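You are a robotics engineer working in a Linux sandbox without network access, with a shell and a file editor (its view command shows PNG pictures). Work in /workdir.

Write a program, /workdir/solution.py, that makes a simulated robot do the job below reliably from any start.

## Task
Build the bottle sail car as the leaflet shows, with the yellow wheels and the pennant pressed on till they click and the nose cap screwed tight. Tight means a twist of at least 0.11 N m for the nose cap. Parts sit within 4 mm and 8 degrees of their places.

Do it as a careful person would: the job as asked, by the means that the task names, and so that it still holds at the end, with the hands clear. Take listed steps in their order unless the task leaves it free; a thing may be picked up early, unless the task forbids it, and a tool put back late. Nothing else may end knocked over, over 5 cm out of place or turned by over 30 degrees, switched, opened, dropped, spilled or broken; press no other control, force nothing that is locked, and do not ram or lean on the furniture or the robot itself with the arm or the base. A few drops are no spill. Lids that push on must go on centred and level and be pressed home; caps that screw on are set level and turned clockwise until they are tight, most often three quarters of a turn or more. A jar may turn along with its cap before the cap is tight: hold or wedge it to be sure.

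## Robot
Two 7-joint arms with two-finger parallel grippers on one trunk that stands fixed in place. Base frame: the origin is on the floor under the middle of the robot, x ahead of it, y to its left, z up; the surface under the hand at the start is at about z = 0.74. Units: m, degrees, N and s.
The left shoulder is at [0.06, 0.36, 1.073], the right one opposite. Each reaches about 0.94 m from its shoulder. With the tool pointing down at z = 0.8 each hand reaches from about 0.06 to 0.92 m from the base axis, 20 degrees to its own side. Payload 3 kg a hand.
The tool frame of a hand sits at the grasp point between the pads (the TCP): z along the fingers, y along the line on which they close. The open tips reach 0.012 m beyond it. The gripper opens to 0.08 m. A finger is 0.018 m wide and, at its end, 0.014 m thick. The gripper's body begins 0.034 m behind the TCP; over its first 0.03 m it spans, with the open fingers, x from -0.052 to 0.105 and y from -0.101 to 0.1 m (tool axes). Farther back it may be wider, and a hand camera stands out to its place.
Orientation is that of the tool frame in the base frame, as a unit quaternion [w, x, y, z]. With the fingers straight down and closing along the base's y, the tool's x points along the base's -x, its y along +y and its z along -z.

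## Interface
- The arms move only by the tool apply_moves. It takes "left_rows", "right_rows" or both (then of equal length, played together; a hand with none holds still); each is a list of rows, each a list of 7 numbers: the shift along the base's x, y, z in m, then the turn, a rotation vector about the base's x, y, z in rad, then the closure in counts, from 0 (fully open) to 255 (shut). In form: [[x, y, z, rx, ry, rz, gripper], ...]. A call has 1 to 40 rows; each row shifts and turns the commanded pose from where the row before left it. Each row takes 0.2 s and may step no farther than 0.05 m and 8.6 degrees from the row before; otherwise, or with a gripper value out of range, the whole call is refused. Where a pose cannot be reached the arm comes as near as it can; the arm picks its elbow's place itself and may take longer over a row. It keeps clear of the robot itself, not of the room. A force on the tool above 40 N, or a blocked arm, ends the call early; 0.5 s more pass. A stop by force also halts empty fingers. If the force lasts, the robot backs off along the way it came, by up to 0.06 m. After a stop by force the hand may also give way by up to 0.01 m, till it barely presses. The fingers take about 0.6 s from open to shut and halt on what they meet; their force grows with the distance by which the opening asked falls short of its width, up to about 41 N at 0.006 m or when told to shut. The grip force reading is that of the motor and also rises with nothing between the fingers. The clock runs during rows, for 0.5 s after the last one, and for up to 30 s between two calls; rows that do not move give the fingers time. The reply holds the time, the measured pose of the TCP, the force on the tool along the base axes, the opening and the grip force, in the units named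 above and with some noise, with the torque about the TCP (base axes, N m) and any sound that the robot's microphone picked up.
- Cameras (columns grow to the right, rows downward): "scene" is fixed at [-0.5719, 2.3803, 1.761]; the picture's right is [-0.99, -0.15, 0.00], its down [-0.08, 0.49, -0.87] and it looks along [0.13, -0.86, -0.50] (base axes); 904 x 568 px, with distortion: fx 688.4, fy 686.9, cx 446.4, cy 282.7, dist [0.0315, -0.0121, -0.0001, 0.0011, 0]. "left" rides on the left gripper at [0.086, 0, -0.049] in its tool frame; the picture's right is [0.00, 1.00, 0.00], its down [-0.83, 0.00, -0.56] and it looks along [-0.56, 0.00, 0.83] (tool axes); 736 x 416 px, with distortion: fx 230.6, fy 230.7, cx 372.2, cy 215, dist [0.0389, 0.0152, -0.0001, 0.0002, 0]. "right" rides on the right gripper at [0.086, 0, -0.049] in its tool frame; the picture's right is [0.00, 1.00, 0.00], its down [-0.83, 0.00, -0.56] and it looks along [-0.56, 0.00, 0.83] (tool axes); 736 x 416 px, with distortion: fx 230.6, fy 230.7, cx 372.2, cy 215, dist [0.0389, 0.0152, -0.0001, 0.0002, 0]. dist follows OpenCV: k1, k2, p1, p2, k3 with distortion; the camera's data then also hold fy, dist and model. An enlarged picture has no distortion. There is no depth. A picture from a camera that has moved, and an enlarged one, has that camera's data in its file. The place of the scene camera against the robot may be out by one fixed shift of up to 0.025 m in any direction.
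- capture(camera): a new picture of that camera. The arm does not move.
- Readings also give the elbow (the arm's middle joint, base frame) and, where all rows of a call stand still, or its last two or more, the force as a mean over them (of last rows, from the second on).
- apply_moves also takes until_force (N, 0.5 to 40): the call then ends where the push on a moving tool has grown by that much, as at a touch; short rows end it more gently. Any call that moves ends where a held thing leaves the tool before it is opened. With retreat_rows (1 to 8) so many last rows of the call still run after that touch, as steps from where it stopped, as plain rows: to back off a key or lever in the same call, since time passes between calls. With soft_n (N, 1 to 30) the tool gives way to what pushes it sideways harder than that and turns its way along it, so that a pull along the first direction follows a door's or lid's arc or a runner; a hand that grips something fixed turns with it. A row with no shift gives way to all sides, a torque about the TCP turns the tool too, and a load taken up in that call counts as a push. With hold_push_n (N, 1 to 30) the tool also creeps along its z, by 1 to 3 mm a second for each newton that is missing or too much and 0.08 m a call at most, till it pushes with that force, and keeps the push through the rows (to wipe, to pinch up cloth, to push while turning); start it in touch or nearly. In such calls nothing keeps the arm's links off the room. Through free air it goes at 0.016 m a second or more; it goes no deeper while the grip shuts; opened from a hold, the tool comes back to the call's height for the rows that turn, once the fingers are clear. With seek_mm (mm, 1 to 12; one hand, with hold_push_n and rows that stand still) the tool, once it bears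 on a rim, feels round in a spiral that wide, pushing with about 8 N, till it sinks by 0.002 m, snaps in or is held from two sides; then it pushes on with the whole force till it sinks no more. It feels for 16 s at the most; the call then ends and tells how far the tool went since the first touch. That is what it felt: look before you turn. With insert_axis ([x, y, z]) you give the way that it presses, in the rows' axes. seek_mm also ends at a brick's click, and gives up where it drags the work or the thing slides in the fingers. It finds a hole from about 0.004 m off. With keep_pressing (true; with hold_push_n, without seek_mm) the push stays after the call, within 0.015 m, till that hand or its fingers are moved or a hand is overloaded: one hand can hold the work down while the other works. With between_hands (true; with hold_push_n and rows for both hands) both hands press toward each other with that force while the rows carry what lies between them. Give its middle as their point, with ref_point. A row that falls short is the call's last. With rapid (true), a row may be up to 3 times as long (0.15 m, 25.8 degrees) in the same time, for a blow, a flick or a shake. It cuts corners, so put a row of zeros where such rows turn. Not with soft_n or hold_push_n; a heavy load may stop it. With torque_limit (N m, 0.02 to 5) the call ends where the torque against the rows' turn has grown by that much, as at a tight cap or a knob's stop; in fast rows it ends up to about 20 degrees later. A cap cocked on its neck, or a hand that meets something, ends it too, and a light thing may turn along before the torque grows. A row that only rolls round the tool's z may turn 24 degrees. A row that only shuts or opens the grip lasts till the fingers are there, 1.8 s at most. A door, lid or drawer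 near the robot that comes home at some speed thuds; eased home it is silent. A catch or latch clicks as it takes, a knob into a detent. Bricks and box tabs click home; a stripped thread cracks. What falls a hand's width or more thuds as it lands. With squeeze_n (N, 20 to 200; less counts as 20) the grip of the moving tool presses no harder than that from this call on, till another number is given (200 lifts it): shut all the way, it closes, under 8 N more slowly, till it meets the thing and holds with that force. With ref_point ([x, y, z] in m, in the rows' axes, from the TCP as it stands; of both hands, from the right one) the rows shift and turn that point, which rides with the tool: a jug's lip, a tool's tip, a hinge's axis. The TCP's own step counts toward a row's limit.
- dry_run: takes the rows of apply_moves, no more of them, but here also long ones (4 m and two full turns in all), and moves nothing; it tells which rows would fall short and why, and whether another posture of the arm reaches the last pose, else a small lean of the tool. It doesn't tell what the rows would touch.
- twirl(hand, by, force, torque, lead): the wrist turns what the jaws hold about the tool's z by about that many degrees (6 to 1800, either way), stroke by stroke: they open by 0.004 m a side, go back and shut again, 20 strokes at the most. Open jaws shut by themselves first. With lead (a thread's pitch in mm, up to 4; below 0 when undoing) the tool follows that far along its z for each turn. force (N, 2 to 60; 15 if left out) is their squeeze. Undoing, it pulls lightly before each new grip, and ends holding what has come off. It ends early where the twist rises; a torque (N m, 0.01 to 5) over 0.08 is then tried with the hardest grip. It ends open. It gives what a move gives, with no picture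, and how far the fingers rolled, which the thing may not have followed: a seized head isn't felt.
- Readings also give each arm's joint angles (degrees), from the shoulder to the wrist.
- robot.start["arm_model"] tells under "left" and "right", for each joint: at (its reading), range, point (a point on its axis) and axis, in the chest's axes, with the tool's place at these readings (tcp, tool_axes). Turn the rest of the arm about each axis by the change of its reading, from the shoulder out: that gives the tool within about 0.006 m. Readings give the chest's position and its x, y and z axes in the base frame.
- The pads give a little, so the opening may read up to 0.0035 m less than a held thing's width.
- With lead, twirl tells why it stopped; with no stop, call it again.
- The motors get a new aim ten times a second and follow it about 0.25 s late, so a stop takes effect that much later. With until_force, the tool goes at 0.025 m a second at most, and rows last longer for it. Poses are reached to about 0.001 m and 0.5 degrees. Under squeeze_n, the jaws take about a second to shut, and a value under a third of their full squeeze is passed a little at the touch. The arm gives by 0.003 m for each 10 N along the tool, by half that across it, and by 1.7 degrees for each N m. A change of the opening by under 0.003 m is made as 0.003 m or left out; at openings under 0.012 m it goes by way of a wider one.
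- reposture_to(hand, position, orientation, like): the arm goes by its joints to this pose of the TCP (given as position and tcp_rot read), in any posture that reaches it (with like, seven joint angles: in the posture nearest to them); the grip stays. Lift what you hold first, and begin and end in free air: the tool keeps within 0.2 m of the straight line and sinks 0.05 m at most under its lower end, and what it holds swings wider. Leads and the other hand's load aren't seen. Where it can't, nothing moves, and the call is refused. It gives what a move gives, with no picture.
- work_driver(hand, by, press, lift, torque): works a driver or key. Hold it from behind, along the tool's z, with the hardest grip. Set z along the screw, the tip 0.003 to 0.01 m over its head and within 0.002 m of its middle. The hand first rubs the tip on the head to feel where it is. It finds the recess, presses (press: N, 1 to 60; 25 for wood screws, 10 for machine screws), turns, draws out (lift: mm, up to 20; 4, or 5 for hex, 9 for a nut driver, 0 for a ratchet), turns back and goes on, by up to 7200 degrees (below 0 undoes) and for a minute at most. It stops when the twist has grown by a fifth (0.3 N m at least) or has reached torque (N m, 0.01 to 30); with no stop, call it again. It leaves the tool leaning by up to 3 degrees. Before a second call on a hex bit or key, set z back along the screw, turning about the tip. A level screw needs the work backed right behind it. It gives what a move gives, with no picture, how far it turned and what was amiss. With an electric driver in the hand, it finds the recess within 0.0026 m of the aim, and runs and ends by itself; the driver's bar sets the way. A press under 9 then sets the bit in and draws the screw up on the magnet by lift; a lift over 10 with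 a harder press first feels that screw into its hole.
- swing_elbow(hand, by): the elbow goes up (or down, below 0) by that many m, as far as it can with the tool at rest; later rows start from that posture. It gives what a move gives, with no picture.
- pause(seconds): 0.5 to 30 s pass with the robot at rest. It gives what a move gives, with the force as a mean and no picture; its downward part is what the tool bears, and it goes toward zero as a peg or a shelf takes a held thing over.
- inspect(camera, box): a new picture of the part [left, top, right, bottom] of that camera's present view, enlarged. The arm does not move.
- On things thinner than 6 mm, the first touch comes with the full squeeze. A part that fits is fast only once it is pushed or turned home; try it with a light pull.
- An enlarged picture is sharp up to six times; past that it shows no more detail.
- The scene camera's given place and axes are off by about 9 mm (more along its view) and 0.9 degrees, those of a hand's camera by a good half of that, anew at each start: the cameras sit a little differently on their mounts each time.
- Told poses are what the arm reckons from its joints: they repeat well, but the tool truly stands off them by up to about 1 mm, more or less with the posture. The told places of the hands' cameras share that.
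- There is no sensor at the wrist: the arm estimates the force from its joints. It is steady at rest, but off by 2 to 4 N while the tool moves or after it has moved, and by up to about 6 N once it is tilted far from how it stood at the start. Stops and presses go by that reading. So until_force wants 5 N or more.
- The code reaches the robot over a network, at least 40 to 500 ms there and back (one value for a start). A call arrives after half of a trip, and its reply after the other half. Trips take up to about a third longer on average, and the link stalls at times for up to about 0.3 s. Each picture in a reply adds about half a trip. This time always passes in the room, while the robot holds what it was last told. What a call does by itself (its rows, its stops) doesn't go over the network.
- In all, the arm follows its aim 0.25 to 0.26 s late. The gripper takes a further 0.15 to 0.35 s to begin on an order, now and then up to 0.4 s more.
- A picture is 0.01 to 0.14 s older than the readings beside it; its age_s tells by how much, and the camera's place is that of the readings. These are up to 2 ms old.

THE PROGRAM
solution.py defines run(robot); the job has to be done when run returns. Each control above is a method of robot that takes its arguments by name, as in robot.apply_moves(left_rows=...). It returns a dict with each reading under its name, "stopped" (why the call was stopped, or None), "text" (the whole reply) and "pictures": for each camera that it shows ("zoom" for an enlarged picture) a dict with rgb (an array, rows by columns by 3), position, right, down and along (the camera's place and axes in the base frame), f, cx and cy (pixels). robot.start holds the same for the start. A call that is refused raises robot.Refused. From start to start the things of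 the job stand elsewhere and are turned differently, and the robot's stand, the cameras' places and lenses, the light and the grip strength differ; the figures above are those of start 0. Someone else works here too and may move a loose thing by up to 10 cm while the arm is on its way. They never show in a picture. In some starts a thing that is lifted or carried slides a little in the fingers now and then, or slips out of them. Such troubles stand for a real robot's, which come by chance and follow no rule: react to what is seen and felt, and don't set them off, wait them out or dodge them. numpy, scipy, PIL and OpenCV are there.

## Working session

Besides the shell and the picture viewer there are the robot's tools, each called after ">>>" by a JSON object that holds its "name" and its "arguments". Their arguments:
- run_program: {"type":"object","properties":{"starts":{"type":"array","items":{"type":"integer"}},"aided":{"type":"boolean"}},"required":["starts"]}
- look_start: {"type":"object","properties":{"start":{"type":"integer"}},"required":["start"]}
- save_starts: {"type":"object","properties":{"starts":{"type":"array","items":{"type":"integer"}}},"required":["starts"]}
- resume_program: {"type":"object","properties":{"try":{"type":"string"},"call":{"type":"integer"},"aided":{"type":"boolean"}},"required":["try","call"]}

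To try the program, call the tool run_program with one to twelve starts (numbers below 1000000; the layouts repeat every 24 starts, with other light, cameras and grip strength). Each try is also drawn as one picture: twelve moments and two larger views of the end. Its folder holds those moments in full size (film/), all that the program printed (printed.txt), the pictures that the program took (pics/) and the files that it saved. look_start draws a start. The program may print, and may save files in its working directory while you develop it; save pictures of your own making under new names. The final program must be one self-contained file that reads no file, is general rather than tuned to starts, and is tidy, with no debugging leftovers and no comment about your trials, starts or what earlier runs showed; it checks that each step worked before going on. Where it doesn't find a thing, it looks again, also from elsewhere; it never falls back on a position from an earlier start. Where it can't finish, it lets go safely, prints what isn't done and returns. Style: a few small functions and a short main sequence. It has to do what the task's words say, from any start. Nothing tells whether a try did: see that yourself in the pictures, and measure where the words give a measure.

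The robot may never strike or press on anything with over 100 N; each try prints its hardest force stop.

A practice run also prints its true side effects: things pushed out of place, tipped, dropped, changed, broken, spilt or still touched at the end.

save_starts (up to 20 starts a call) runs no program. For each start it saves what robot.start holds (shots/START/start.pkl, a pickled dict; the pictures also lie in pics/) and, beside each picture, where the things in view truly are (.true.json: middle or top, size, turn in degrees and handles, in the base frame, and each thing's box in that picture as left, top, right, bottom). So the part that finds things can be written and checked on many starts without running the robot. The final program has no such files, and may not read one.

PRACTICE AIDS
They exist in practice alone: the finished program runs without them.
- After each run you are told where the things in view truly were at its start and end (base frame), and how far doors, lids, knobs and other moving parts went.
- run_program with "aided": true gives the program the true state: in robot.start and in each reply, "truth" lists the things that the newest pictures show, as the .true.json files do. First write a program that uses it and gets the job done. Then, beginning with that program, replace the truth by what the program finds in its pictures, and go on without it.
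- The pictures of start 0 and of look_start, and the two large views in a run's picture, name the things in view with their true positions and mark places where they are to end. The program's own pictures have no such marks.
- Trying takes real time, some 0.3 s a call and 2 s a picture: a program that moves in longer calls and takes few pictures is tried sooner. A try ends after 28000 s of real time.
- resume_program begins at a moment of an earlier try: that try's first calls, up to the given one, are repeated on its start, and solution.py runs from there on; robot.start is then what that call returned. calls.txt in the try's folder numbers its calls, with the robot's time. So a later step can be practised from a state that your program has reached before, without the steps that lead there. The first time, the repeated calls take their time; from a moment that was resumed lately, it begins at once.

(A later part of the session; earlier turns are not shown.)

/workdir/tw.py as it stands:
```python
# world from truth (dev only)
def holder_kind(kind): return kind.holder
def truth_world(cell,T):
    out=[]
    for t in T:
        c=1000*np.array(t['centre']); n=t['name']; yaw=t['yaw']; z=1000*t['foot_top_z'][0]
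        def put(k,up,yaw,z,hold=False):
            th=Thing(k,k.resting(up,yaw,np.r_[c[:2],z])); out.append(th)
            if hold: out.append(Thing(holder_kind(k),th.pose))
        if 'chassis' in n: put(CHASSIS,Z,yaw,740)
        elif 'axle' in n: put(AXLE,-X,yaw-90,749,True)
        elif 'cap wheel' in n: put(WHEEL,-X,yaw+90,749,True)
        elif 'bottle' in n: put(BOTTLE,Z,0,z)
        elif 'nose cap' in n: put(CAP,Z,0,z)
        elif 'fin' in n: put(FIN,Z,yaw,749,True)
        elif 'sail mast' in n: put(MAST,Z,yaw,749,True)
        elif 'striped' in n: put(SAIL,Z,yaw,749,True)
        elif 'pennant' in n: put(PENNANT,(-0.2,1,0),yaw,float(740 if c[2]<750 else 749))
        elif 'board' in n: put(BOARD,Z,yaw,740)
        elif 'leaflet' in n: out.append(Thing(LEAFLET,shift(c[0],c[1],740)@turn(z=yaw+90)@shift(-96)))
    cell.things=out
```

```bash
cd /workdir && wc -l src/*.py && cat /tmp/f1.txt | tail -30; ps aux | grep t9.py | head
```

```text
  144 src/a_geometry.py
  161 src/b_parts.py
  218 src/c_vision.py
  193 src/d_arms.py
  338 src/e_planning.py
   65 src/f_measuring.py
  191 src/g_finding.py
  113 src/h_handling.py
  229 src/i_assembly.py
   62 src/j_main.py
 1714 total
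   fake: near limit right [-19.1  59.8  54.  119.7  -8.9  -8.1 120.2] t 75
the left hand has no clear way; trying again
    TROUBLE the left hand has no clear way
   fake: near limit right [-11.2  65.1  49.7 111.1 -12.9  -8.4 124.1] t 107
   fake: near limit right [-24.2  59.9  54.1 123.8 -16.3  -8.7 124. ] t 124
   fake: near limit right [ -9.4  59.6  41.8 124.2 -19.2 -16.2 117.5] t 294
   fake: near limit right [-21.   58.6  56.4 112.8  -0.4   1.  112.4] t 427
   built 10 sim 921 s, calls 415, cpu 94 s
== layout 17
   built 10 sim 897 s, calls 403, cpu 66 s
== layout 18
no grip on the pennant serves; trying again
    TROUBLE no grip on the pennant serves
no grip on the pennant serves; trying again
    TROUBLE no grip on the pennant serves
no grip on the pennant serves; trying again
    TROUBLE no grip on the pennant serves
no grip on the pennant serves; trying again
    TROUBLE no grip on the pennant serves
no grip on the pennant serves; trying again
    TROUBLE no grip on the pennant serves
no grip on the pennant serves; trying again
    TROUBLE no grip on the pennant serves
no grip on the pennant serves; trying again
    TROUBLE no grip on the pennant serves
no grip on the pennant serves; trying again
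    TROUBLE no grip on the pennant serves
Not done: pennant
   built 9 sim 840 s, calls 381, cpu 329 s
== layout 19
agent     5754  0.0  0.0   4320  2696 ?        S    01:36   0:00 grep t9.py
```

```bash
cd /workdir && cat src/a_geometry.py src/b_parts.py
```

```text
"""Builds the bottle sail car of the leaflet with two arms.

Lengths are in mm and angles in degrees; a pose is a 4 x 4 matrix. Every part has a
model made of convex solids. The models are fitted to the hand cameras' pictures to
find the parts, and they are what the arms keep clear of.
"""
import collections
import functools
import itertools

import cv2
import numpy as np
from scipy.spatial import ConvexHull, cKDTree
from scipy.spatial.transform import Rotation


class Trouble(Exception):
    """A step did not go as planned."""


# ---------------------------------------------------------------- poses

def shift(x=0.0, y=0.0, z=0.0):
    pose = np.eye(4)
    pose[:3, 3] = x, y, z
    return pose


def screw(motion):
    """The pose made of a shift (first three numbers) and a rotation vector (last three)."""
    pose = shift(*motion[:3])
    pose[:3, :3] = cv2.Rodrigues(np.radians(np.array(motion[3:], float)))[0]
    return pose


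def turn(x=0.0, y=0.0, z=0.0):
    return screw([0, 0, 0, x, y, z])


def inv(pose):
    return np.linalg.inv(pose)


def place_of(pose):
    return pose[..., :3, 3]


def moved(pose, points):
    return np.asarray(points, float) @ pose[:3, :3].T + pose[:3, 3]


def unit(vector):
    return np.asarray(vector, float) / np.linalg.norm(vector)


def step_between(start, end):
    """The shift and the rotation vector, in base axes, that lead from one pose to another."""
    rotation = Rotation.from_matrix(end[:3, :3] @ start[:3, :3].T).as_rotvec(degrees=True)
    return np.r_[place_of(end) - place_of(start), rotation]


def gap_between(start, end):
    """How far apart two poses are: distance and angle."""
    return np.linalg.norm(step_between(start, end).reshape(2, 3), axis=1)


def stepped(pose, step):
    return shift(*place_of(pose)) @ screw(step) @ shift(*-place_of(pose)) @ pose


def line(start, end, length=45.0, angle=8.0):
    """Evenly spaced poses after start, up to end."""
    count = max(1, int(np.ceil(max(gap_between(start, end) / (length, angle)))))
    return [stepped(start, step_between(start, end) * (i + 1) / count) for i in range(count)]


def swung(pose, axis, direction, pivot=None):
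    """The pose turned the shortest way, so that its own axis points along a direction."""
    rotation = Rotation.align_vectors([direction], [pose[:3, :3] @ axis])[0]
    about = shift(*(place_of(pose) if pivot is None else pivot))
    return about @ turn(*rotation.as_rotvec(degrees=True)) @ inv(about) @ pose


def heading(vector):
    return np.degrees(np.arctan2(vector[1], vector[0]))


def angle_between(a, b):
    return np.degrees(np.arccos(np.clip(unit(a) @ unit(b), -1, 1)))


X, Y, Z = np.eye(3)
DOWN = turn(y=180)


# ---------------------------------------------------------------- shapes

class Solid:
    """A convex body of one colour."""

    def __init__(self, corners, colour=None, pose=np.eye(4)):
        self.corners, self.colour = moved(pose, corners), colour
        self.hull = ConvexHull(self.corners)
        self.planes = np.unique(self.hull.equations.round(5), axis=0)

    def skin(self, spacing):
        """Points spread over the surface."""
        points = []
        for a, b, c in self.corners[self.hull.simplices]:
            n = int(max(np.linalg.norm([b - a, c - a, c - b], axis=1)) / spacing) + 1
            i, j = np.triu_indices(n + 1)
            points.append(a + np.outer(i / n, b - a) + np.outer((j - i) / n, c - a))
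        points = np.vstack(points)
        return points[np.unique((points / spacing).round(), axis=0, return_index=True)[1]]

    def distance(self, points):
        """How far the points lie outside (never more than they truly do)."""
        return (points @ self.planes[:, :3].T + self.planes[:, 3]).max(axis=-1)

    def hides(self, eye, points):
        """Which of the points lie behind this solid, seen from the eye."""
        at_eye = self.planes[:, :3] @ eye + self.planes[:, 3] + 0.2
        slope = (points - eye) @ self.planes[:, :3].T + 1e-9
        crossing = -at_eye / slope
        enters = np.where(slope < 0, crossing, 0).max(axis=1)
        return enters < np.where(slope > 0, crossing, 1).min(axis=1).clip(max=1)


def box(xs, ys, zs, colour=None, pose=np.eye(4)):
    return Solid(list(itertools.product(xs, ys, zs)), colour, pose)


def slab(outline, zs, colour=None, pose=np.eye(4)):
    return Solid([(x, y, z) for x, y in outline for z in zs], colour, pose)


def lathe(profile, colour=None, pose=np.eye(4), sides=32):
    """A body turned about z from a profile of (radius, z) pairs."""
    angles = np.linspace(0, 2 * np.pi, sides, endpoint=False)
    return Solid([(r * np.cos(a), r * np.sin(a), z) for r, z in profile for a in angles], colour, pose)


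def rod(radius, z0, z1, colour=None, pose=np.eye(4), sides=32):
    return lathe([(radius, z0), (radius, z1)], colour, pose, sides)


# ---------------------------------------------------------------- parts

TABLE = 740.0
UPRIGHT = turn(x=90)


class Kind:
    """What is known of a part in advance, in its own frame.

    shape    its solids; colour is the one it is looked for by
    stops    the directions that may point up when it is set down
    falls    those that may point up besides when it has fallen
    pinches  where it can be gripped: middle, direction of closing, width
    stand    the direction that points up in its holder on a parts board
    holder   the solids of that holder
    spins    whether it is round about its z
    """

    def __init__(self, name, colour, shape, stops, falls=(), pinches=(), stand=None, holder=None, spins=False):
        self.name, self.colour, self.shape = name, colour, shape
        self.stops, self.rests = stops, [(up, 0.8 if rank else 1) for rank, up in enumerate(
            [stand] * bool(holder) + stops + list(falls))]
        self.pinches, self.stand, self.spins = pinches, stand, spins
        self.holder = holder and Kind(name + " holder", None, holder, [])
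        self.corners = np.vstack([solid.corners for solid in shape])
        self.spot = np.vstack([solid.corners for solid in shape if solid.colour == colour]).mean(axis=0)
        self.middle = (self.corners.min(axis=0) + self.corners.max(axis=0)) / 2
        self.radius = np.linalg.norm(self.corners - self.middle, axis=1).max()
        self.skin = np.vstack([solid.skin(max(2.5, self.radius / 22)) for solid in shape])

    def resting(self, up, yaw, place):
        """The pose in which it rests with its middle above a place."""
        pose = turn(z=yaw) @ swung(np.eye(4), up, Z)
        return shift(*(place - np.r_[moved(pose, self.middle)[:2], moved(pose, self.corners)[:, 2].min()])) @ pose


def chassis_shape():
    deck = [(x, side * y) for x, y in ((-100, 15.8), (-84, 27.8), (99.8, 27.8)) for side in (-1, 1)]
    shape = [slab(deck, (5.2, 10), "teal"),
             box((38, 60), (-11, 11), (10, 36.1), "wood"), rod(4, 36.1, 36.2, "dark", shift(49)),
             box((68, 99), (-8, 8), (10, 22.1), "wood"), box((73.3, 93.7), (-2.2, 2.2), (22.1, 22.2), "dark")]
    for x, side in itertools.product((-34, 14), (-1, 1)):
        shape.append(box((x - 7.8, x + 7.8), (22.7 * side, 27.7 * side), (10, 35.8), "wood"))
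    return shape + [rod(6.2, -30, 30, "bright", shift(x) @ UPRIGHT, 16) for x in (-66, 66)]


def sail_shape():
    stripes = [slab([(6.4, z), (69 - 0.72 * z, z), (55.3 - 0.72 * z, z + 19), (6.4, z + 19)], (-1, 1), colour, UPRIGHT)
               for z, colour in ((4, "pink"), (23, "white"), (42, "pink"), (61, "white"))]
    return stripes + [rod(6.6, 0, 92, "white"), rod(4.3, 92, 92.1, "dark")]


def lid(radius, height, colour, filling="wood", wall=1.5):
    """A bottle cap, with the edge of its top, and its underside."""
    return [lathe([(radius, 0), (radius, height - 1), (radius - 1, height)], colour),
            rod(radius - 1, height, height + 0.1, "crease"), rod(radius - wall, -0.1, 0, filling)]


POCKET = [box((15, 21), (-19, 19), (-6, 18))]
CHASSIS = Kind("chassis", "teal", chassis_shape(), [Z], [Y, -Y, -Z],
               [((49, 0, 27), X, 22), ((49, 0, 27), Y, 22), ((-34, 0, 27), Y, 56), ((14, 0, 27), Y, 56),
                ((-10, 25, 28), X, 64), ((-10, -25, 28), X, 64)])
AXLE = Kind("axle", "red", lid(21, 12, "red") + [lathe([(3, 0), (3, -71), (1.8, -72)], "wood", sides=16)],
            [(-1, 0, 0.26), -Z], [], [((0, 0, 6), Y, 42)],
            stand=-X, holder=POCKET + [box((-2, 21), (-13, 13), (-59, -51))], spins=True)
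WHEEL = Kind("yellow wheel", "yellow", lid(21, 12, "yellow") + [rod(3.6, -0.2, 0, "dark")],
             [Z, -Z, -X], [], [((0, 0, 6), Y, 42)], stand=-X, holder=POCKET, spins=True)
BOTTLE = Kind("bottle", "orange",
              [rod(22, 8, 87.5, "orange"), lathe([(18, 0), (21.5, 4), (21.5, 8)]),
               lathe([(22.1, 87.5), (21, 93), (12.5, 106)], "white"),
               rod(16.5, 106, 108, "bright"), rod(12.7, 108, 125, "bright")],
              [Z, -X], [], [((0, 0, 120), Y, 26), ((0, 0, 47), Y, 44)], spins=True)
CAP = Kind("cap", "blue", lid(16.2, 13, "blue", "dark", 3),
           [Z, -X], [-Z], [((0, 0, 7), Y, 32), ((0, 0, 11), Y, 32)], spins=True)
FIN = Kind("fin", "yellow",
           [slab([(-13.3, 0), (16, 0), (30.3, 38), (14.7, 38)], (-2, 2), "yellow", UPRIGHT),
            box((-9.8, 9.8), (-2, 2), (-12, 0), "yellow")],
           [Y, -Y], [], [((17, 0, 26), Y, 4), ((11, 0, 19), (0.88, 0, -0.47), 25)],
           stand=Z, holder=[box((-17.5, 17.5), (-9, 9), (-12, 0)), box((-126, -112), (-10, 6), (-12, -3))])
MAST = Kind("mast", "red", [rod(3.8, 0, 60, "wood", sides=16), rod(7.3, 59, 66.5, "red"),
                            lathe([(3.8, 65.5), (3.8, 174), (3, 175)], "wood", sides=16)],
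            [(-1, 0, 0.03)], [(-1, 0, -0.06)], [((0, 0, 160), Y, 7.6), ((0, 0, 90), Y, 7.6)],
            stand=Z, holder=[rod(17, 0, 26, sides=8)], spins=True)
SAIL = Kind("sail", "pink", sail_shape(), [(-0.09, 1, 0), (-0.09, -1, 0)], [],
            [((0, 0, 80), Y, 13), ((0, 0, 90), X, 13)], stand=Z, holder=[rod(4, 0, 26, sides=8)])
PENNANT = Kind("pennant", "purple",
               [lathe([(8, 0), (8, 15), (5, 18)], "purple"), rod(2, 18, 40, "wood", sides=16),
                slab([(2.3, 23.2), (34, 31.3), (2.3, 39.2)], (-1, 1), "purple", UPRIGHT)],
               [(-0.2, 1, 0), (-0.2, -1, 0), Z], [X],
               [((0, 0, 8), closing, 16) for closing in ((1, 0.2, 0), (1, -0.2, 0), Y)])
BOARD = Kind("parts board", "wood", [box((-125, 125), (-120, 120), (0, 9), "wood")], [Z])
BOARD.skin = BOARD.skin[(np.abs(BOARD.skin[:, :2]) > (124, 119)).any(axis=1)]  # its top counts as floor
LEAFLET = Kind("leaflet", "paper",
               [slab([(-10, 0), (10, 0), (146, 272), (126, 272)], (-222, 222), "paper", UPRIGHT)], [Z])
KIT = [BOARD, BOARD, CHASSIS, BOTTLE, SAIL, AXLE, AXLE, MAST, FIN, WHEEL, WHEEL, CAP, PENNANT]


def pointing(place, towards, tilt, camera_over=True):
    """A tool pose that leans out of the vertical towards a heading."""
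    return shift(*place) @ turn(z=towards) @ turn(y=-tilt) @ DOWN @ turn(z=180 * camera_over)


# A seat is where a part belongs: its pose on a base part, and how far it slides to get there. The tool that
# brings it and the one that holds the base are given in the chassis' frame: x aft, y to the yellow side, z up.
Seat = collections.namedtuple("Seat", "kind base pose stroke side tool hold", defaults=(None, None, None))
BY_POSTS = pointing((-10, 30, 33), -90, 40)
SEATS = {
    **{f"{end} axle": Seat(AXLE, "chassis", shift(x, -30.5) @ turn(x=90), 72,
                           "left", pointing((x, -42, 5), 90, 35), BY_POSTS)
       for end, x in (("front", -66), ("rear", 66))},
    **{f"{end} wheel": Seat(WHEEL, f"{end} axle", shift(z=-62) @ turn(x=180), 10,
                            "right", pointing((x, 44, 4), -90, 55), pointing((x, -44, 4), 90, 55))
       for end, x in (("rear", 66), ("front", -66))},
    "bottle": Seat(BOTTLE, "chassis", shift(37, 0, 32) @ turn(y=-90), 26),
    "cap": Seat(CAP, "bottle", shift(z=114), 11,
                "left", pointing((-92, 0, 36), 0, 55), pointing((-9, 0, 35), 180, 25, False)),
    "fin": Seat(FIN, "chassis", shift(83.5, 0, 22), 12),
    "mast": Seat(MAST, "chassis", shift(49, 0, 10), 26),
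    "sail": Seat(SAIL, "mast", shift(z=66.5), 108.5),
    "pennant": Seat(PENNANT, "mast", shift(z=162), 13)}
AXLES, WHEELS = list(SEATS)[:2], list(SEATS)[2:4]


class Thing:
    """A part in the room. It may ride on a carrier: a hand or another part."""

    def __init__(self, kind, pose):
        self.kind, self.carrier, self.offset = kind, None, pose

    @property
    def pose(self):
        return self.offset if self.carrier is None else self.carrier.pose @ self.offset

    @pose.setter
    def pose(self, pose):
        self.offset = pose if self.carrier is None else inv(self.carrier.pose) @ pose

    @property
    def middle(self):
        return moved(self.pose, self.kind.middle)

    @property
    def corners(self):
        return moved(self.pose, self.kind.corners)

    def ride(self, carrier):
        pose = self.pose
        self.carrier = carrier
        self.pose = pose

    def rides(self, carrier):
        return self.carrier is carrier or isinstance(self.carrier, Thing) and self.carrier.rides(carrier)

    @property
    def skin(self):
        return moved(self.pose, self.kind.skin)

    def bodies(self):
        return [(solid, self.pose) for solid in self.kind.shape]
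```

```bash
cd /workdir && kill 5528; cat src/c_vision.py src/d_arms.py
```

```text
# ---------------------------------------------------------------- seeing

# colour: hue, the hue's half range, least and greatest saturation
COLOURS = {"teal": (184, 20, 0.3, 2), "wood": (36, 17, 0.2, 0.62), "paper": (0, 999, -1, 0.17), "red": (0, 13, 0.4, 2),
           "yellow": (48, 9, 0.56, 2), "pink": (338, 14, 0.35, 2), "purple": (272, 22, 0.25, 2),
           "orange": (22, 9, 0.6, 2), "blue": (216, 15, 0.32, 2), "white": (0, 999, -1, 0.17)}
TABLE_TINT = np.array([0.475, 0.5, 0.54])


def likeness(rgb, colour):
    """How well pixels match a colour, from 0 to 1. "dark" and "bright" are judged along each row."""
    hue, saturation, value = cv2.split(cv2.cvtColor(rgb, cv2.COLOR_RGB2HSV))
    if colour in ("dark", "bright"):
        low, high = value.min(axis=1, keepdims=True), value.max(axis=1, keepdims=True)
        return (high - value if colour == "dark" else value - low) / (high - low + 0.03)
    if colour not in COLOURS:
        return np.full_like(value, 0.5)
    middle, half, least, greatest = COLOURS[colour]
    margins = [(half - np.abs((hue - middle + 180) % 360 - 180)) / 6, (saturation - least) / 0.1,
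               (greatest - saturation) / 0.1, (value - 0.62) / 0.1 if colour == "paper" else (value - 0.07) / 0.04]
    return np.prod(np.clip(np.add(margins, 0.5), 0, 1), axis=0)


class View:
    """A picture without distortion, its camera, and the solids that may block the view."""

    def __init__(self, picture, mount=np.eye(4), gains=np.ones(3), blockers=()):
        self.rgb = (picture["rgb"] * gains / 255).astype(np.float32)
        self.told = shift(*1000 * np.array(picture["position"]))
        self.told[:3, :3] = Rotation.from_matrix(
            np.c_[picture["right"], picture["down"], picture["along"]]).as_matrix()
        self.camera = self.mounted = self.told @ mount
        self.f, self.centre = picture["f"], np.array([picture["cx"], picture["cy"]])
        self.blockers = list(blockers)
        self.masks = {}

    def pixels(self, points):
        local = moved(inv(self.camera), points)
        return self.f * local[..., :2] / local[..., 2:].clip(min=5) + self.centre

    def scale(self, points):
        """Pixels to the mm at these points."""
        return self.f / moved(inv(self.camera), points)[..., 2].clip(min=5)

    def ray(self, pixel):
        return self.camera[:3, :3] @ np.r_[(np.array(pixel) - self.centre) / self.f, 1]

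    def at_height(self, pixel, z):
        eye, ray = place_of(self.camera), self.ray(pixel)
        return eye + ray * (z - eye[2]) / min(ray[2], -1e-3)

    def within(self, pixels, border=0):
        return ((pixels > border) & (pixels < np.array(self.rgb.shape[1::-1]) - 1 - border)).all(axis=-1)

    def mask(self, colour):
        if colour not in self.masks:
            self.masks[colour] = likeness(self.rgb, colour)
        return self.masks[colour]

    def sample(self, image, points):
        return cv2.remap(image, self.pixels(points).astype(np.float32), None, cv2.INTER_LINEAR)

    def paint(self, bodies, shrink, colour=None):
        """A shrunk picture that is 1 where the bodies would show, or where they would show a colour."""
        canvas = np.zeros(np.array(self.rgb.shape[:2]) // shrink, np.float32)
        shapes = [(moved(pose, solid.corners), solid.colour) for solid, pose in bodies if solid.colour != "crease"]
        for corners, own in sorted(shapes, key=lambda s: -np.linalg.norm(s[0].mean(axis=0) - place_of(self.camera))):
            hull = cv2.convexHull((16 * ((self.pixels(corners) + 0.5) / shrink - 0.5)).astype(np.int32))
            cv2.fillConvexPoly(canvas, hull, float(colour in (None, own)), shift=4)
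        return canvas

    def hidden(self, points, bodies):
        """Which of the points lie behind one of the bodies, given as (solid, pose)."""
        hidden = np.zeros(len(points), bool)
        pixels = self.pixels(points)
        for solid, pose in bodies:
            spread = self.pixels(moved(pose, solid.corners))
            near = ((pixels > spread.min(axis=0)) & (pixels < spread.max(axis=0))).all(axis=1) & ~hidden
            if near.any():
                back = inv(pose)
                hidden[near] = solid.hides(moved(back, place_of(self.camera)), moved(back, points[near]))
        return hidden


def outline(view, solid, pose):
    """Points on a solid's outline in a view (in its own frame), and the outward normals there."""
    pixels = view.pixels(moved(pose, solid.corners))
    ring = cv2.convexHull(pixels.astype(np.float32), returnPoints=False)[:, 0]
    ring = np.r_[ring, ring[0]]
    sides = np.diff(pixels[ring], axis=0)
    lengths = np.linalg.norm(sides, axis=1) + 1e-9
    ends = np.cumsum(lengths)
    along = np.linspace(0, ends[-1], int(np.clip(ends[-1] / 5, 12, 200)), endpoint=False) + 0.01
    side = np.searchsorted(ends, along).clip(max=len(ends) - 1)
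    rest = ((ends[side] - along) / lengths[side])[:, None]
    points = solid.corners[ring[side]] * rest + solid.corners[ring[side + 1]] * (1 - rest)
    return points, sides[side][:, ::-1] * (1, -1) / lengths[side, None]


def find_edges(view, pixels, normals, colour, reach):
    """The likeliest edge of that colour along each normal, within reach pixels: offset and strength."""
    stride = max(1.0, reach / 24)
    offsets = np.arange(-int(reach / stride) - 4, int(reach / stride) + 5) * stride
    grid = pixels[:, None] + offsets[:, None] * normals[:, None]
    tangents = normals[:, None, ::-1] * (1, -1)
    rows = sum(cv2.remap(view.rgb, (grid + k * tangents).astype(np.float32), None, cv2.INTER_LINEAR,
                         borderMode=cv2.BORDER_REPLICATE) for k in (-1.5, 0, 1.5)) / 3
    like, tone = likeness(rows, colour), np.sqrt(rows)
    slope = np.linalg.norm(tone[:, 5:-3] - tone[:, 3:-5], axis=2)
    inside = np.maximum(like[:, :-8], like[:, 2:-6])
    outside = np.minimum(like[:, 8:], like[:, 6:-2])
    strength = slope / (slope + 0.06) * (0.12 + inside) * (1.2 - outside) / 1.34
    if colour == "orange":  # the stars on the label have edges too
        strength *= 1 - 0.8 * np.maximum.accumulate(like[:, :7:-1], axis=1)[:, ::-1]
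    peaks = (slope[:, 1:-1] >= slope[:, :-2]) & (slope[:, 1:-1] >= slope[:, 2:])
    offsets = offsets[5:-5]
    best = (strength[:, 1:-1] * peaks * np.exp(-0.7 * (offsets / reach) ** 2)).argmax(axis=1)
    index = np.arange(len(best))
    before, peak, after = (slope[index, best + k] for k in range(3))
    fraction = np.clip(0.5 * (after - before) / (2 * peak - before - after + 1e-6), -0.5, 0.5)
    return offsets[best] + fraction * stride, strength[index, best + 1] * peaks[index, best]


class Match:
    """The visible outline of a thing in a view, paired with the edges found within reach (mm) of it."""

    def __init__(self, view, thing, reach, bodies):
        solids, pose = [solid for solid in thing.kind.shape if solid.colour], thing.pose
        points, normals = zip(*(outline(view, solid, pose) for solid in solids))
        colours = np.repeat([solid.colour for solid in solids], [len(p) for p in points])
        points, normals = np.vstack(points), np.vstack(normals)
        world = moved(pose, points)
        seen = view.within(view.pixels(world), 6)
        if seen.any():
            seen[seen] = ~view.hidden(world[seen], view.blockers + bodies)
        self.view, self.thing = view, thing
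        self.points, self.normals, self.colours = points[seen], normals[seen], colours[seen]
        self.scale = float(np.median(view.scale(world)))
        pixels = view.pixels(world[seen])
        self.offsets, self.strengths = np.zeros((2, len(pixels)))
        for colour in set(self.colours):
            some = self.colours == colour
            self.offsets[some], self.strengths[some] = find_edges(
                view, pixels[some], self.normals[some], colour, max(3.0, reach * self.scale))
        self.found = pixels + self.offsets[:, None] * self.normals
        self.slack = max(0.5, 0.2 * self.scale, 0.3 * reach * self.scale)
        self.weights = 120 * self.strengths / max(len(pixels), 60)

    def misses(self):
        """How far the outline now lies from the edges, in units of the slack."""
        away = self.view.pixels(moved(self.thing.pose, self.points)) - self.found
        return (away * self.normals).sum(axis=1) / self.slack

    def support(self):
        """How much of the outline lies right on an edge, strong edges counting most."""
        near = np.exp(-(self.offsets / self.slack) ** 2 / 4)
        return (self.strengths ** 0.5 * near).sum() / max(len(near), 60)

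    def hits(self):
        """For each point of the outline, in the thing's main colour if that shows: does it lie on an edge?"""
        on_edge = (np.abs(self.offsets) < max(1.2, 0.6 * self.scale)) & (self.strengths > 0.2)
        main = self.colours == self.thing.kind.colour
        return on_edge[main] if main.sum() >= 12 else on_edge


def agreement(view, thing, scene):
    """The share of a thing's outline that lies on edges in a view; None if too little of it is in sight."""
    hits = Match(view, thing, 1, [body for each in {thing, *scene} for body in each.bodies()]).hits()
    return hits.mean() if len(hits) >= 10 else None


def robust_step(misses, slopes, weights, guess):
    """The change of a guess that cuts the misses most; far ones count for little and the guess is kept small."""
    step = np.zeros_like(guess)
    for softness in np.geomspace(9, 1, 15):
        trust = slopes.T * weights / (1 + (misses + slopes @ step) ** 2 / softness)
        step = -np.linalg.solve(trust @ slopes + np.eye(len(guess)), trust @ misses + guess)
    return step


def fit(doubts, views, scene, reaches, loose, play):
    """Moves things to where they fit the views best. Tells the support, and for each thing its hits.

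    doubts gives for each thing a frame, and by how much it may be off along and about that frame's axes.
    Edges are sought within each of the reaches in turn; a later search has to do clearly better to count.
    The cameras of the loose views may all be off by one same motion, of about the size of play.
    """
    starts = [(thing.offset, thing.offset @ inv(thing.pose) @ about, size) for thing, (about, size) in doubts.items()]

    def misses(guess, matches=()):
        motions = guess.reshape(-1, 6)
        for thing, (offset, about, size), motion in zip(doubts, starts, motions):
            thing.offset = about @ screw(motion * size) @ inv(about) @ offset
        for view in loose:
            view.camera = view.mounted @ screw(motions[-1] * play)
        return np.concatenate([[]] + [match.misses() for match in matches])

    def search(reach):
        guess = np.zeros(6 * (len(doubts) + bool(loose)))
        for share in (1, 1, 0.6, 0.35, 0.2, 0.1, 0):
            misses(guess)
            bodies = [body for thing in {*scene, *doubts} for body in thing.bodies()]
            matches = [Match(view, thing, max(1.0, reach * share), bodies) for view in views for thing in doubts]
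            if share:
                now, weights = misses(guess, matches), np.concatenate([match.weights for match in matches])
                slopes = np.array([misses(guess + nudge, matches) - now for nudge in 0.01 * np.eye(len(guess))]).T
                guess = guess + robust_step(now, slopes / 0.01, weights, guess)
        return sum(match.support() for match in matches), guess, matches

    best = search(reaches[0])
    for reach in reaches[1:]:
        support, *rest = search(reach)
        if support > 1.08 * best[0]:
            best = support, *rest
    misses(best[1])
    return best[0], [np.concatenate([match.hits() for match in best[2] if match.thing is thing]) for thing in doubts]


# ---------------------------------------------------------------- arms

class Kinematics:
    """An arm's joints, for many postures at once."""
    EASY = np.array([15.0, 15, 5, 110, 0, 55, -45])

    def __init__(self, model, chest):
        self.zero = np.array(model["at"])
        self.low, self.high = np.array(model["range"]).T
        self.low[3] = 30
        self.points = moved(chest, 1000 * np.array(model["point"]))
        self.axes = np.array([unit(chest[:3, :3] @ axis) for axis in model["axis"]])
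        self.twists = np.zeros((7, 4, 4))
        self.twists[:, :3, :3] = np.cross(np.eye(3), self.axes[:, None])
        self.twists[:, :3, 3] = np.cross(self.points, self.axes)
        tool = shift(*1000 * np.array(model["tcp"]))
        tool[:3, :3] = Rotation.from_matrix(np.array(model["tool_axes"]).T).as_matrix()
        self.tool = chest @ tool

    def forward(self, postures):
        """The tool poses, and every joint's point and axis."""
        angles = np.radians(postures - self.zero)[..., None, None]
        chain = np.eye(4) + np.sin(angles) * self.twists + (1 - np.cos(angles)) * (self.twists @ self.twists)
        for joint in range(1, 7):
            chain[:, joint] = chain[:, joint - 1] @ chain[:, joint]
        points, axes = (np.einsum("pjab,jb->pja", chain[..., :3, :3], each) for each in (self.points, self.axes))
        return chain[:, 6] @ self.tool, points + place_of(chain), axes

    def solve(self, goals, near=None):
        """Postures for tool poses, and the strain of each: infinite where it can't be reached.

        With near, the postures are those that the arm comes to from there.
        """
        goals = np.reshape(goals, (-1, 4, 4))
        postures = np.tile(self.EASY if near is None else near, (len(goals), 1))
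        if near is None:
            own = self.forward(postures[:1])[0][0, :3, :3].T @ goals[:, :3, :3]
            sense = np.sign(self.axes[6] @ self.tool[:3, 2])
            postures[:, 6] += sense * np.degrees(np.arctan2(own[:, 1, 0] - own[:, 0, 1], own[:, 0, 0] + own[:, 1, 1]))
        for iteration in range(22):
            tools, points, axes = self.forward(postures)
            twist = Rotation.from_matrix(goals[:, :3, :3] @ tools[:, :3, :3].transpose(0, 2, 1)).as_rotvec()
            error = np.hstack([(place_of(goals) - place_of(tools)) / 300, twist])[..., None]
            rates = np.concatenate([np.cross(axes, place_of(tools)[:, None] - points) / 300, axes], axis=2)
            back = rates @ np.linalg.inv(rates.transpose(0, 2, 1) @ rates + 0.004 * np.eye(6))
            ease = np.radians((self.EASY - postures) * (0, 0, 0.3, 0, 0.15, 0, 0) * (iteration < 14))[..., None]
            change = np.degrees(ease + back @ (error - rates.transpose(0, 2, 1) @ ease))[..., 0]
            postures += change / np.maximum(1, np.abs(change).max(axis=1, keepdims=True) / 25)
            postures[:, :6] = postures[:, :6].clip(self.low[:6], self.high[:6])
        if near is None:
            postures[:, 6] = (postures[:, 6] - self.EASY[6] + 180) % 360 + self.EASY[6] - 180
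        room = np.minimum(postures - self.low, self.high - postures)
        strain = (np.clip(1 - room / 40, 0, 1) ** 2).sum(axis=1) + 0.3 * (postures[:, 4] / 90) ** 2
        strain += np.clip(1 - np.abs(postures[:, 5]) / 20, 0, 1)  # a straight wrist turns unpredictably
        reached = (np.linalg.norm(error[..., 0], axis=1) < 0.005) & (room.min(axis=1) > 7)
        return postures, np.where(reached, strain, np.inf)


LENS = shift(86, 0, -49) @ turn(y=-34.2) @ turn(z=90)
UNTRUED, TRUED = np.array([[6, 6, 12, 0.7, 0.7, 0.7], [2, 2, 2, 0.25, 0.25, 0.25]])  # how far a camera may be off
HAND_BODY = [box((-22, 22), (-104, 104), (-107, -33)), box((-56, -20), (-21, 21), (-82, -40)),
             box((20, 110), (-16, 16), (-84, -43)), rod(52, -260, -107, sides=8)]


@functools.lru_cache(None)
def fingers(width):
    """The fingers' solids at an opening, in the tool frame."""
    tip, shank = ((0, 12), (13, 12), (0, -8), (15, -8)), ((1, -8), (15, -8), (10, -34), (27, -34))
    return [Solid([(x, side * (width / 2 + y), z) for x in (-9, 9) for y, z in profile])
            for profile in (tip, shank) for side in (-1, 1)]


class Hand:
    """One arm with its gripper and its camera."""

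    def __init__(self, cell, side):
        self.cell, self.side = cell, side
        chest = shift(*1000 * np.array(cell.reply["chest position"]))
        self.arm = Kinematics(cell.robot.start["arm_model"][side], chest)
        self.closure, self.gains, self.way_back = 0, np.ones(3), None
        self.mount, self.play = np.eye(4), UNTRUED
        self.read()

    def read(self):
        reply, side = self.cell.reply, self.side
        self.pose = shift(*1000 * np.array(reply[side + "_position"]))
        self.pose[:3, :3] = Rotation.from_quat(np.roll(reply[side + "_tcp_rot"], -1)).as_matrix()
        self.posture = np.array(reply[side + "_joint angles"])
        self.width = 1000 * reply[side + "_width"]
        self.force, self.torque = np.array(reply[side + "_ft_force"]), np.array(reply[side + "_torque"])

    @property
    def other(self):
        return next(hand for hand in self.cell.hands if hand is not self)

    @property
    def load(self):
        return [thing for thing in self.cell.things if thing.rides(self)]

    @property
    def eye(self):
        return place_of(self.pose @ LENS)

    def sees(self, point):
        x, y, z = moved(inv(self.pose @ LENS), point)
        return abs(x) < 1.45 * z and abs(y) < 0.82 * z

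    def follow(self, poses, **options):
        """Moves through poses, one to a row. Returns why it was stopped, if it was."""
        poses = [self.pose] + list(poses)
        rows = [[*map(float, step_between(a, b) * np.repeat([1e-3, np.pi / 180], 3)), self.closure]
                for a, b in zip(poses, poses[1:])]
        for first in range(0, len(rows), 40):
            self.cell.call("apply_moves", **{self.side + "_rows": rows[first:first + 40]}, **options)
            if self.cell.reply["stopped"]:
                return self.cell.reply["stopped"]
        return None

    def go(self, goal, length=20.0, angle=5.0, **options):
        return self.follow(line(self.pose, goal, length, angle), **options)

    def set_jaws(self, width, **options):
        self.closure = int(np.clip(round(255 * (1 - width / 80)), 0, 255))
        self.follow([self.pose], **options)

    def view(self, points=None, margin=12):
        """A picture of all that the camera sees, or an enlarged one of some points with a margin round them."""
        size = np.array([736, 416])
        window = np.r_[0, 0, size]
        if points is not None:
            local = moved(inv(self.pose @ LENS @ self.mount), np.atleast_2d(points))
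            local = np.vstack([local + margin * step for step in (X, -X, Y, -Y)])
            flat = local[:, :2] / local[:, 2:].clip(min=10)
            pixels = (230 * flat * (1 + 0.04 * (flat ** 2).sum(axis=1, keepdims=True)) + size / 2).clip(0, size)
            half = size / 2 * max(1 / 6, *np.ptp(pixels, axis=0) / size)
            middle = ((pixels.min(axis=0) + pixels.max(axis=0)) / 2).clip(half, size - half)
            window = np.r_[middle - half, middle + half]
        picture = self.cell.robot.inspect(camera=self.side, box=[int(round(n)) for n in window])["pictures"]["zoom"]
        blockers = [(solid, hand.pose) for hand in self.cell.hands for solid in fingers(round(hand.width))]
        return View(picture, self.mount, self.gains, blockers + [(solid, self.other.pose) for solid in HAND_BODY])


class Cell:
    """The robot and the things that it knows of."""

    def __init__(self, robot):
        self.robot, self.reply = robot, robot.start
        self.things, self.lost = [], [Thing(kind, np.eye(4)) for kind in KIT]
        self.built = {"chassis": self.lost[KIT.index(CHASSIS)]}
        self.table, self.table_half, self.clicks, self.ready = np.eye(4), 2000.0, 0, False
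        self.hands = self.left, self.right = Hand(self, "left"), Hand(self, "right")

    def call(self, control, **arguments):
        try:
            self.reply = getattr(self.robot, control)(**arguments)
        except self.robot.Refused as refusal:
            raise Trouble(f"the robot refused a move: {refusal}") from refusal
        self.clicks += any(sound in (self.reply.get("heard") or "") for sound in ("snap", "click"))
        for hand in self.hands:
            hand.read()

    @property
    def car(self):
        return self.built["chassis"]

    def seat_pose(self, seat):
        return self.built[seat.base].pose @ seat.pose

    def group(self, thing):
        """A thing and all that rides on it."""
        return [thing] + [other for other in self.built.values() if other.rides(thing)]

    def lose(self, thing):
        thing.ride(None)
        self.things = [other for other in self.things if other not in self.group(thing)]
        self.lost.append(thing)

    def all(self, kind):
        return [thing for thing in self.things if thing.kind is kind]

    def floor(self, points, margin=2):
        """The height of the table or the parts board under points; the boards count a margin wider."""
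        heights = np.full(np.shape(points)[:-1], TABLE)
        for board in self.all(BOARD):
            heights[(np.abs(moved(inv(board.pose), points)[..., :2]) - margin < (125, 120)).all(axis=-1)] = TABLE + 9
        return heights

    def inset(self, points):
        """How far points lie within the table's near edge, and within its ends."""
        local = moved(inv(self.table), points)
        return local[..., 0], self.table_half - np.abs(local[..., 1])
```

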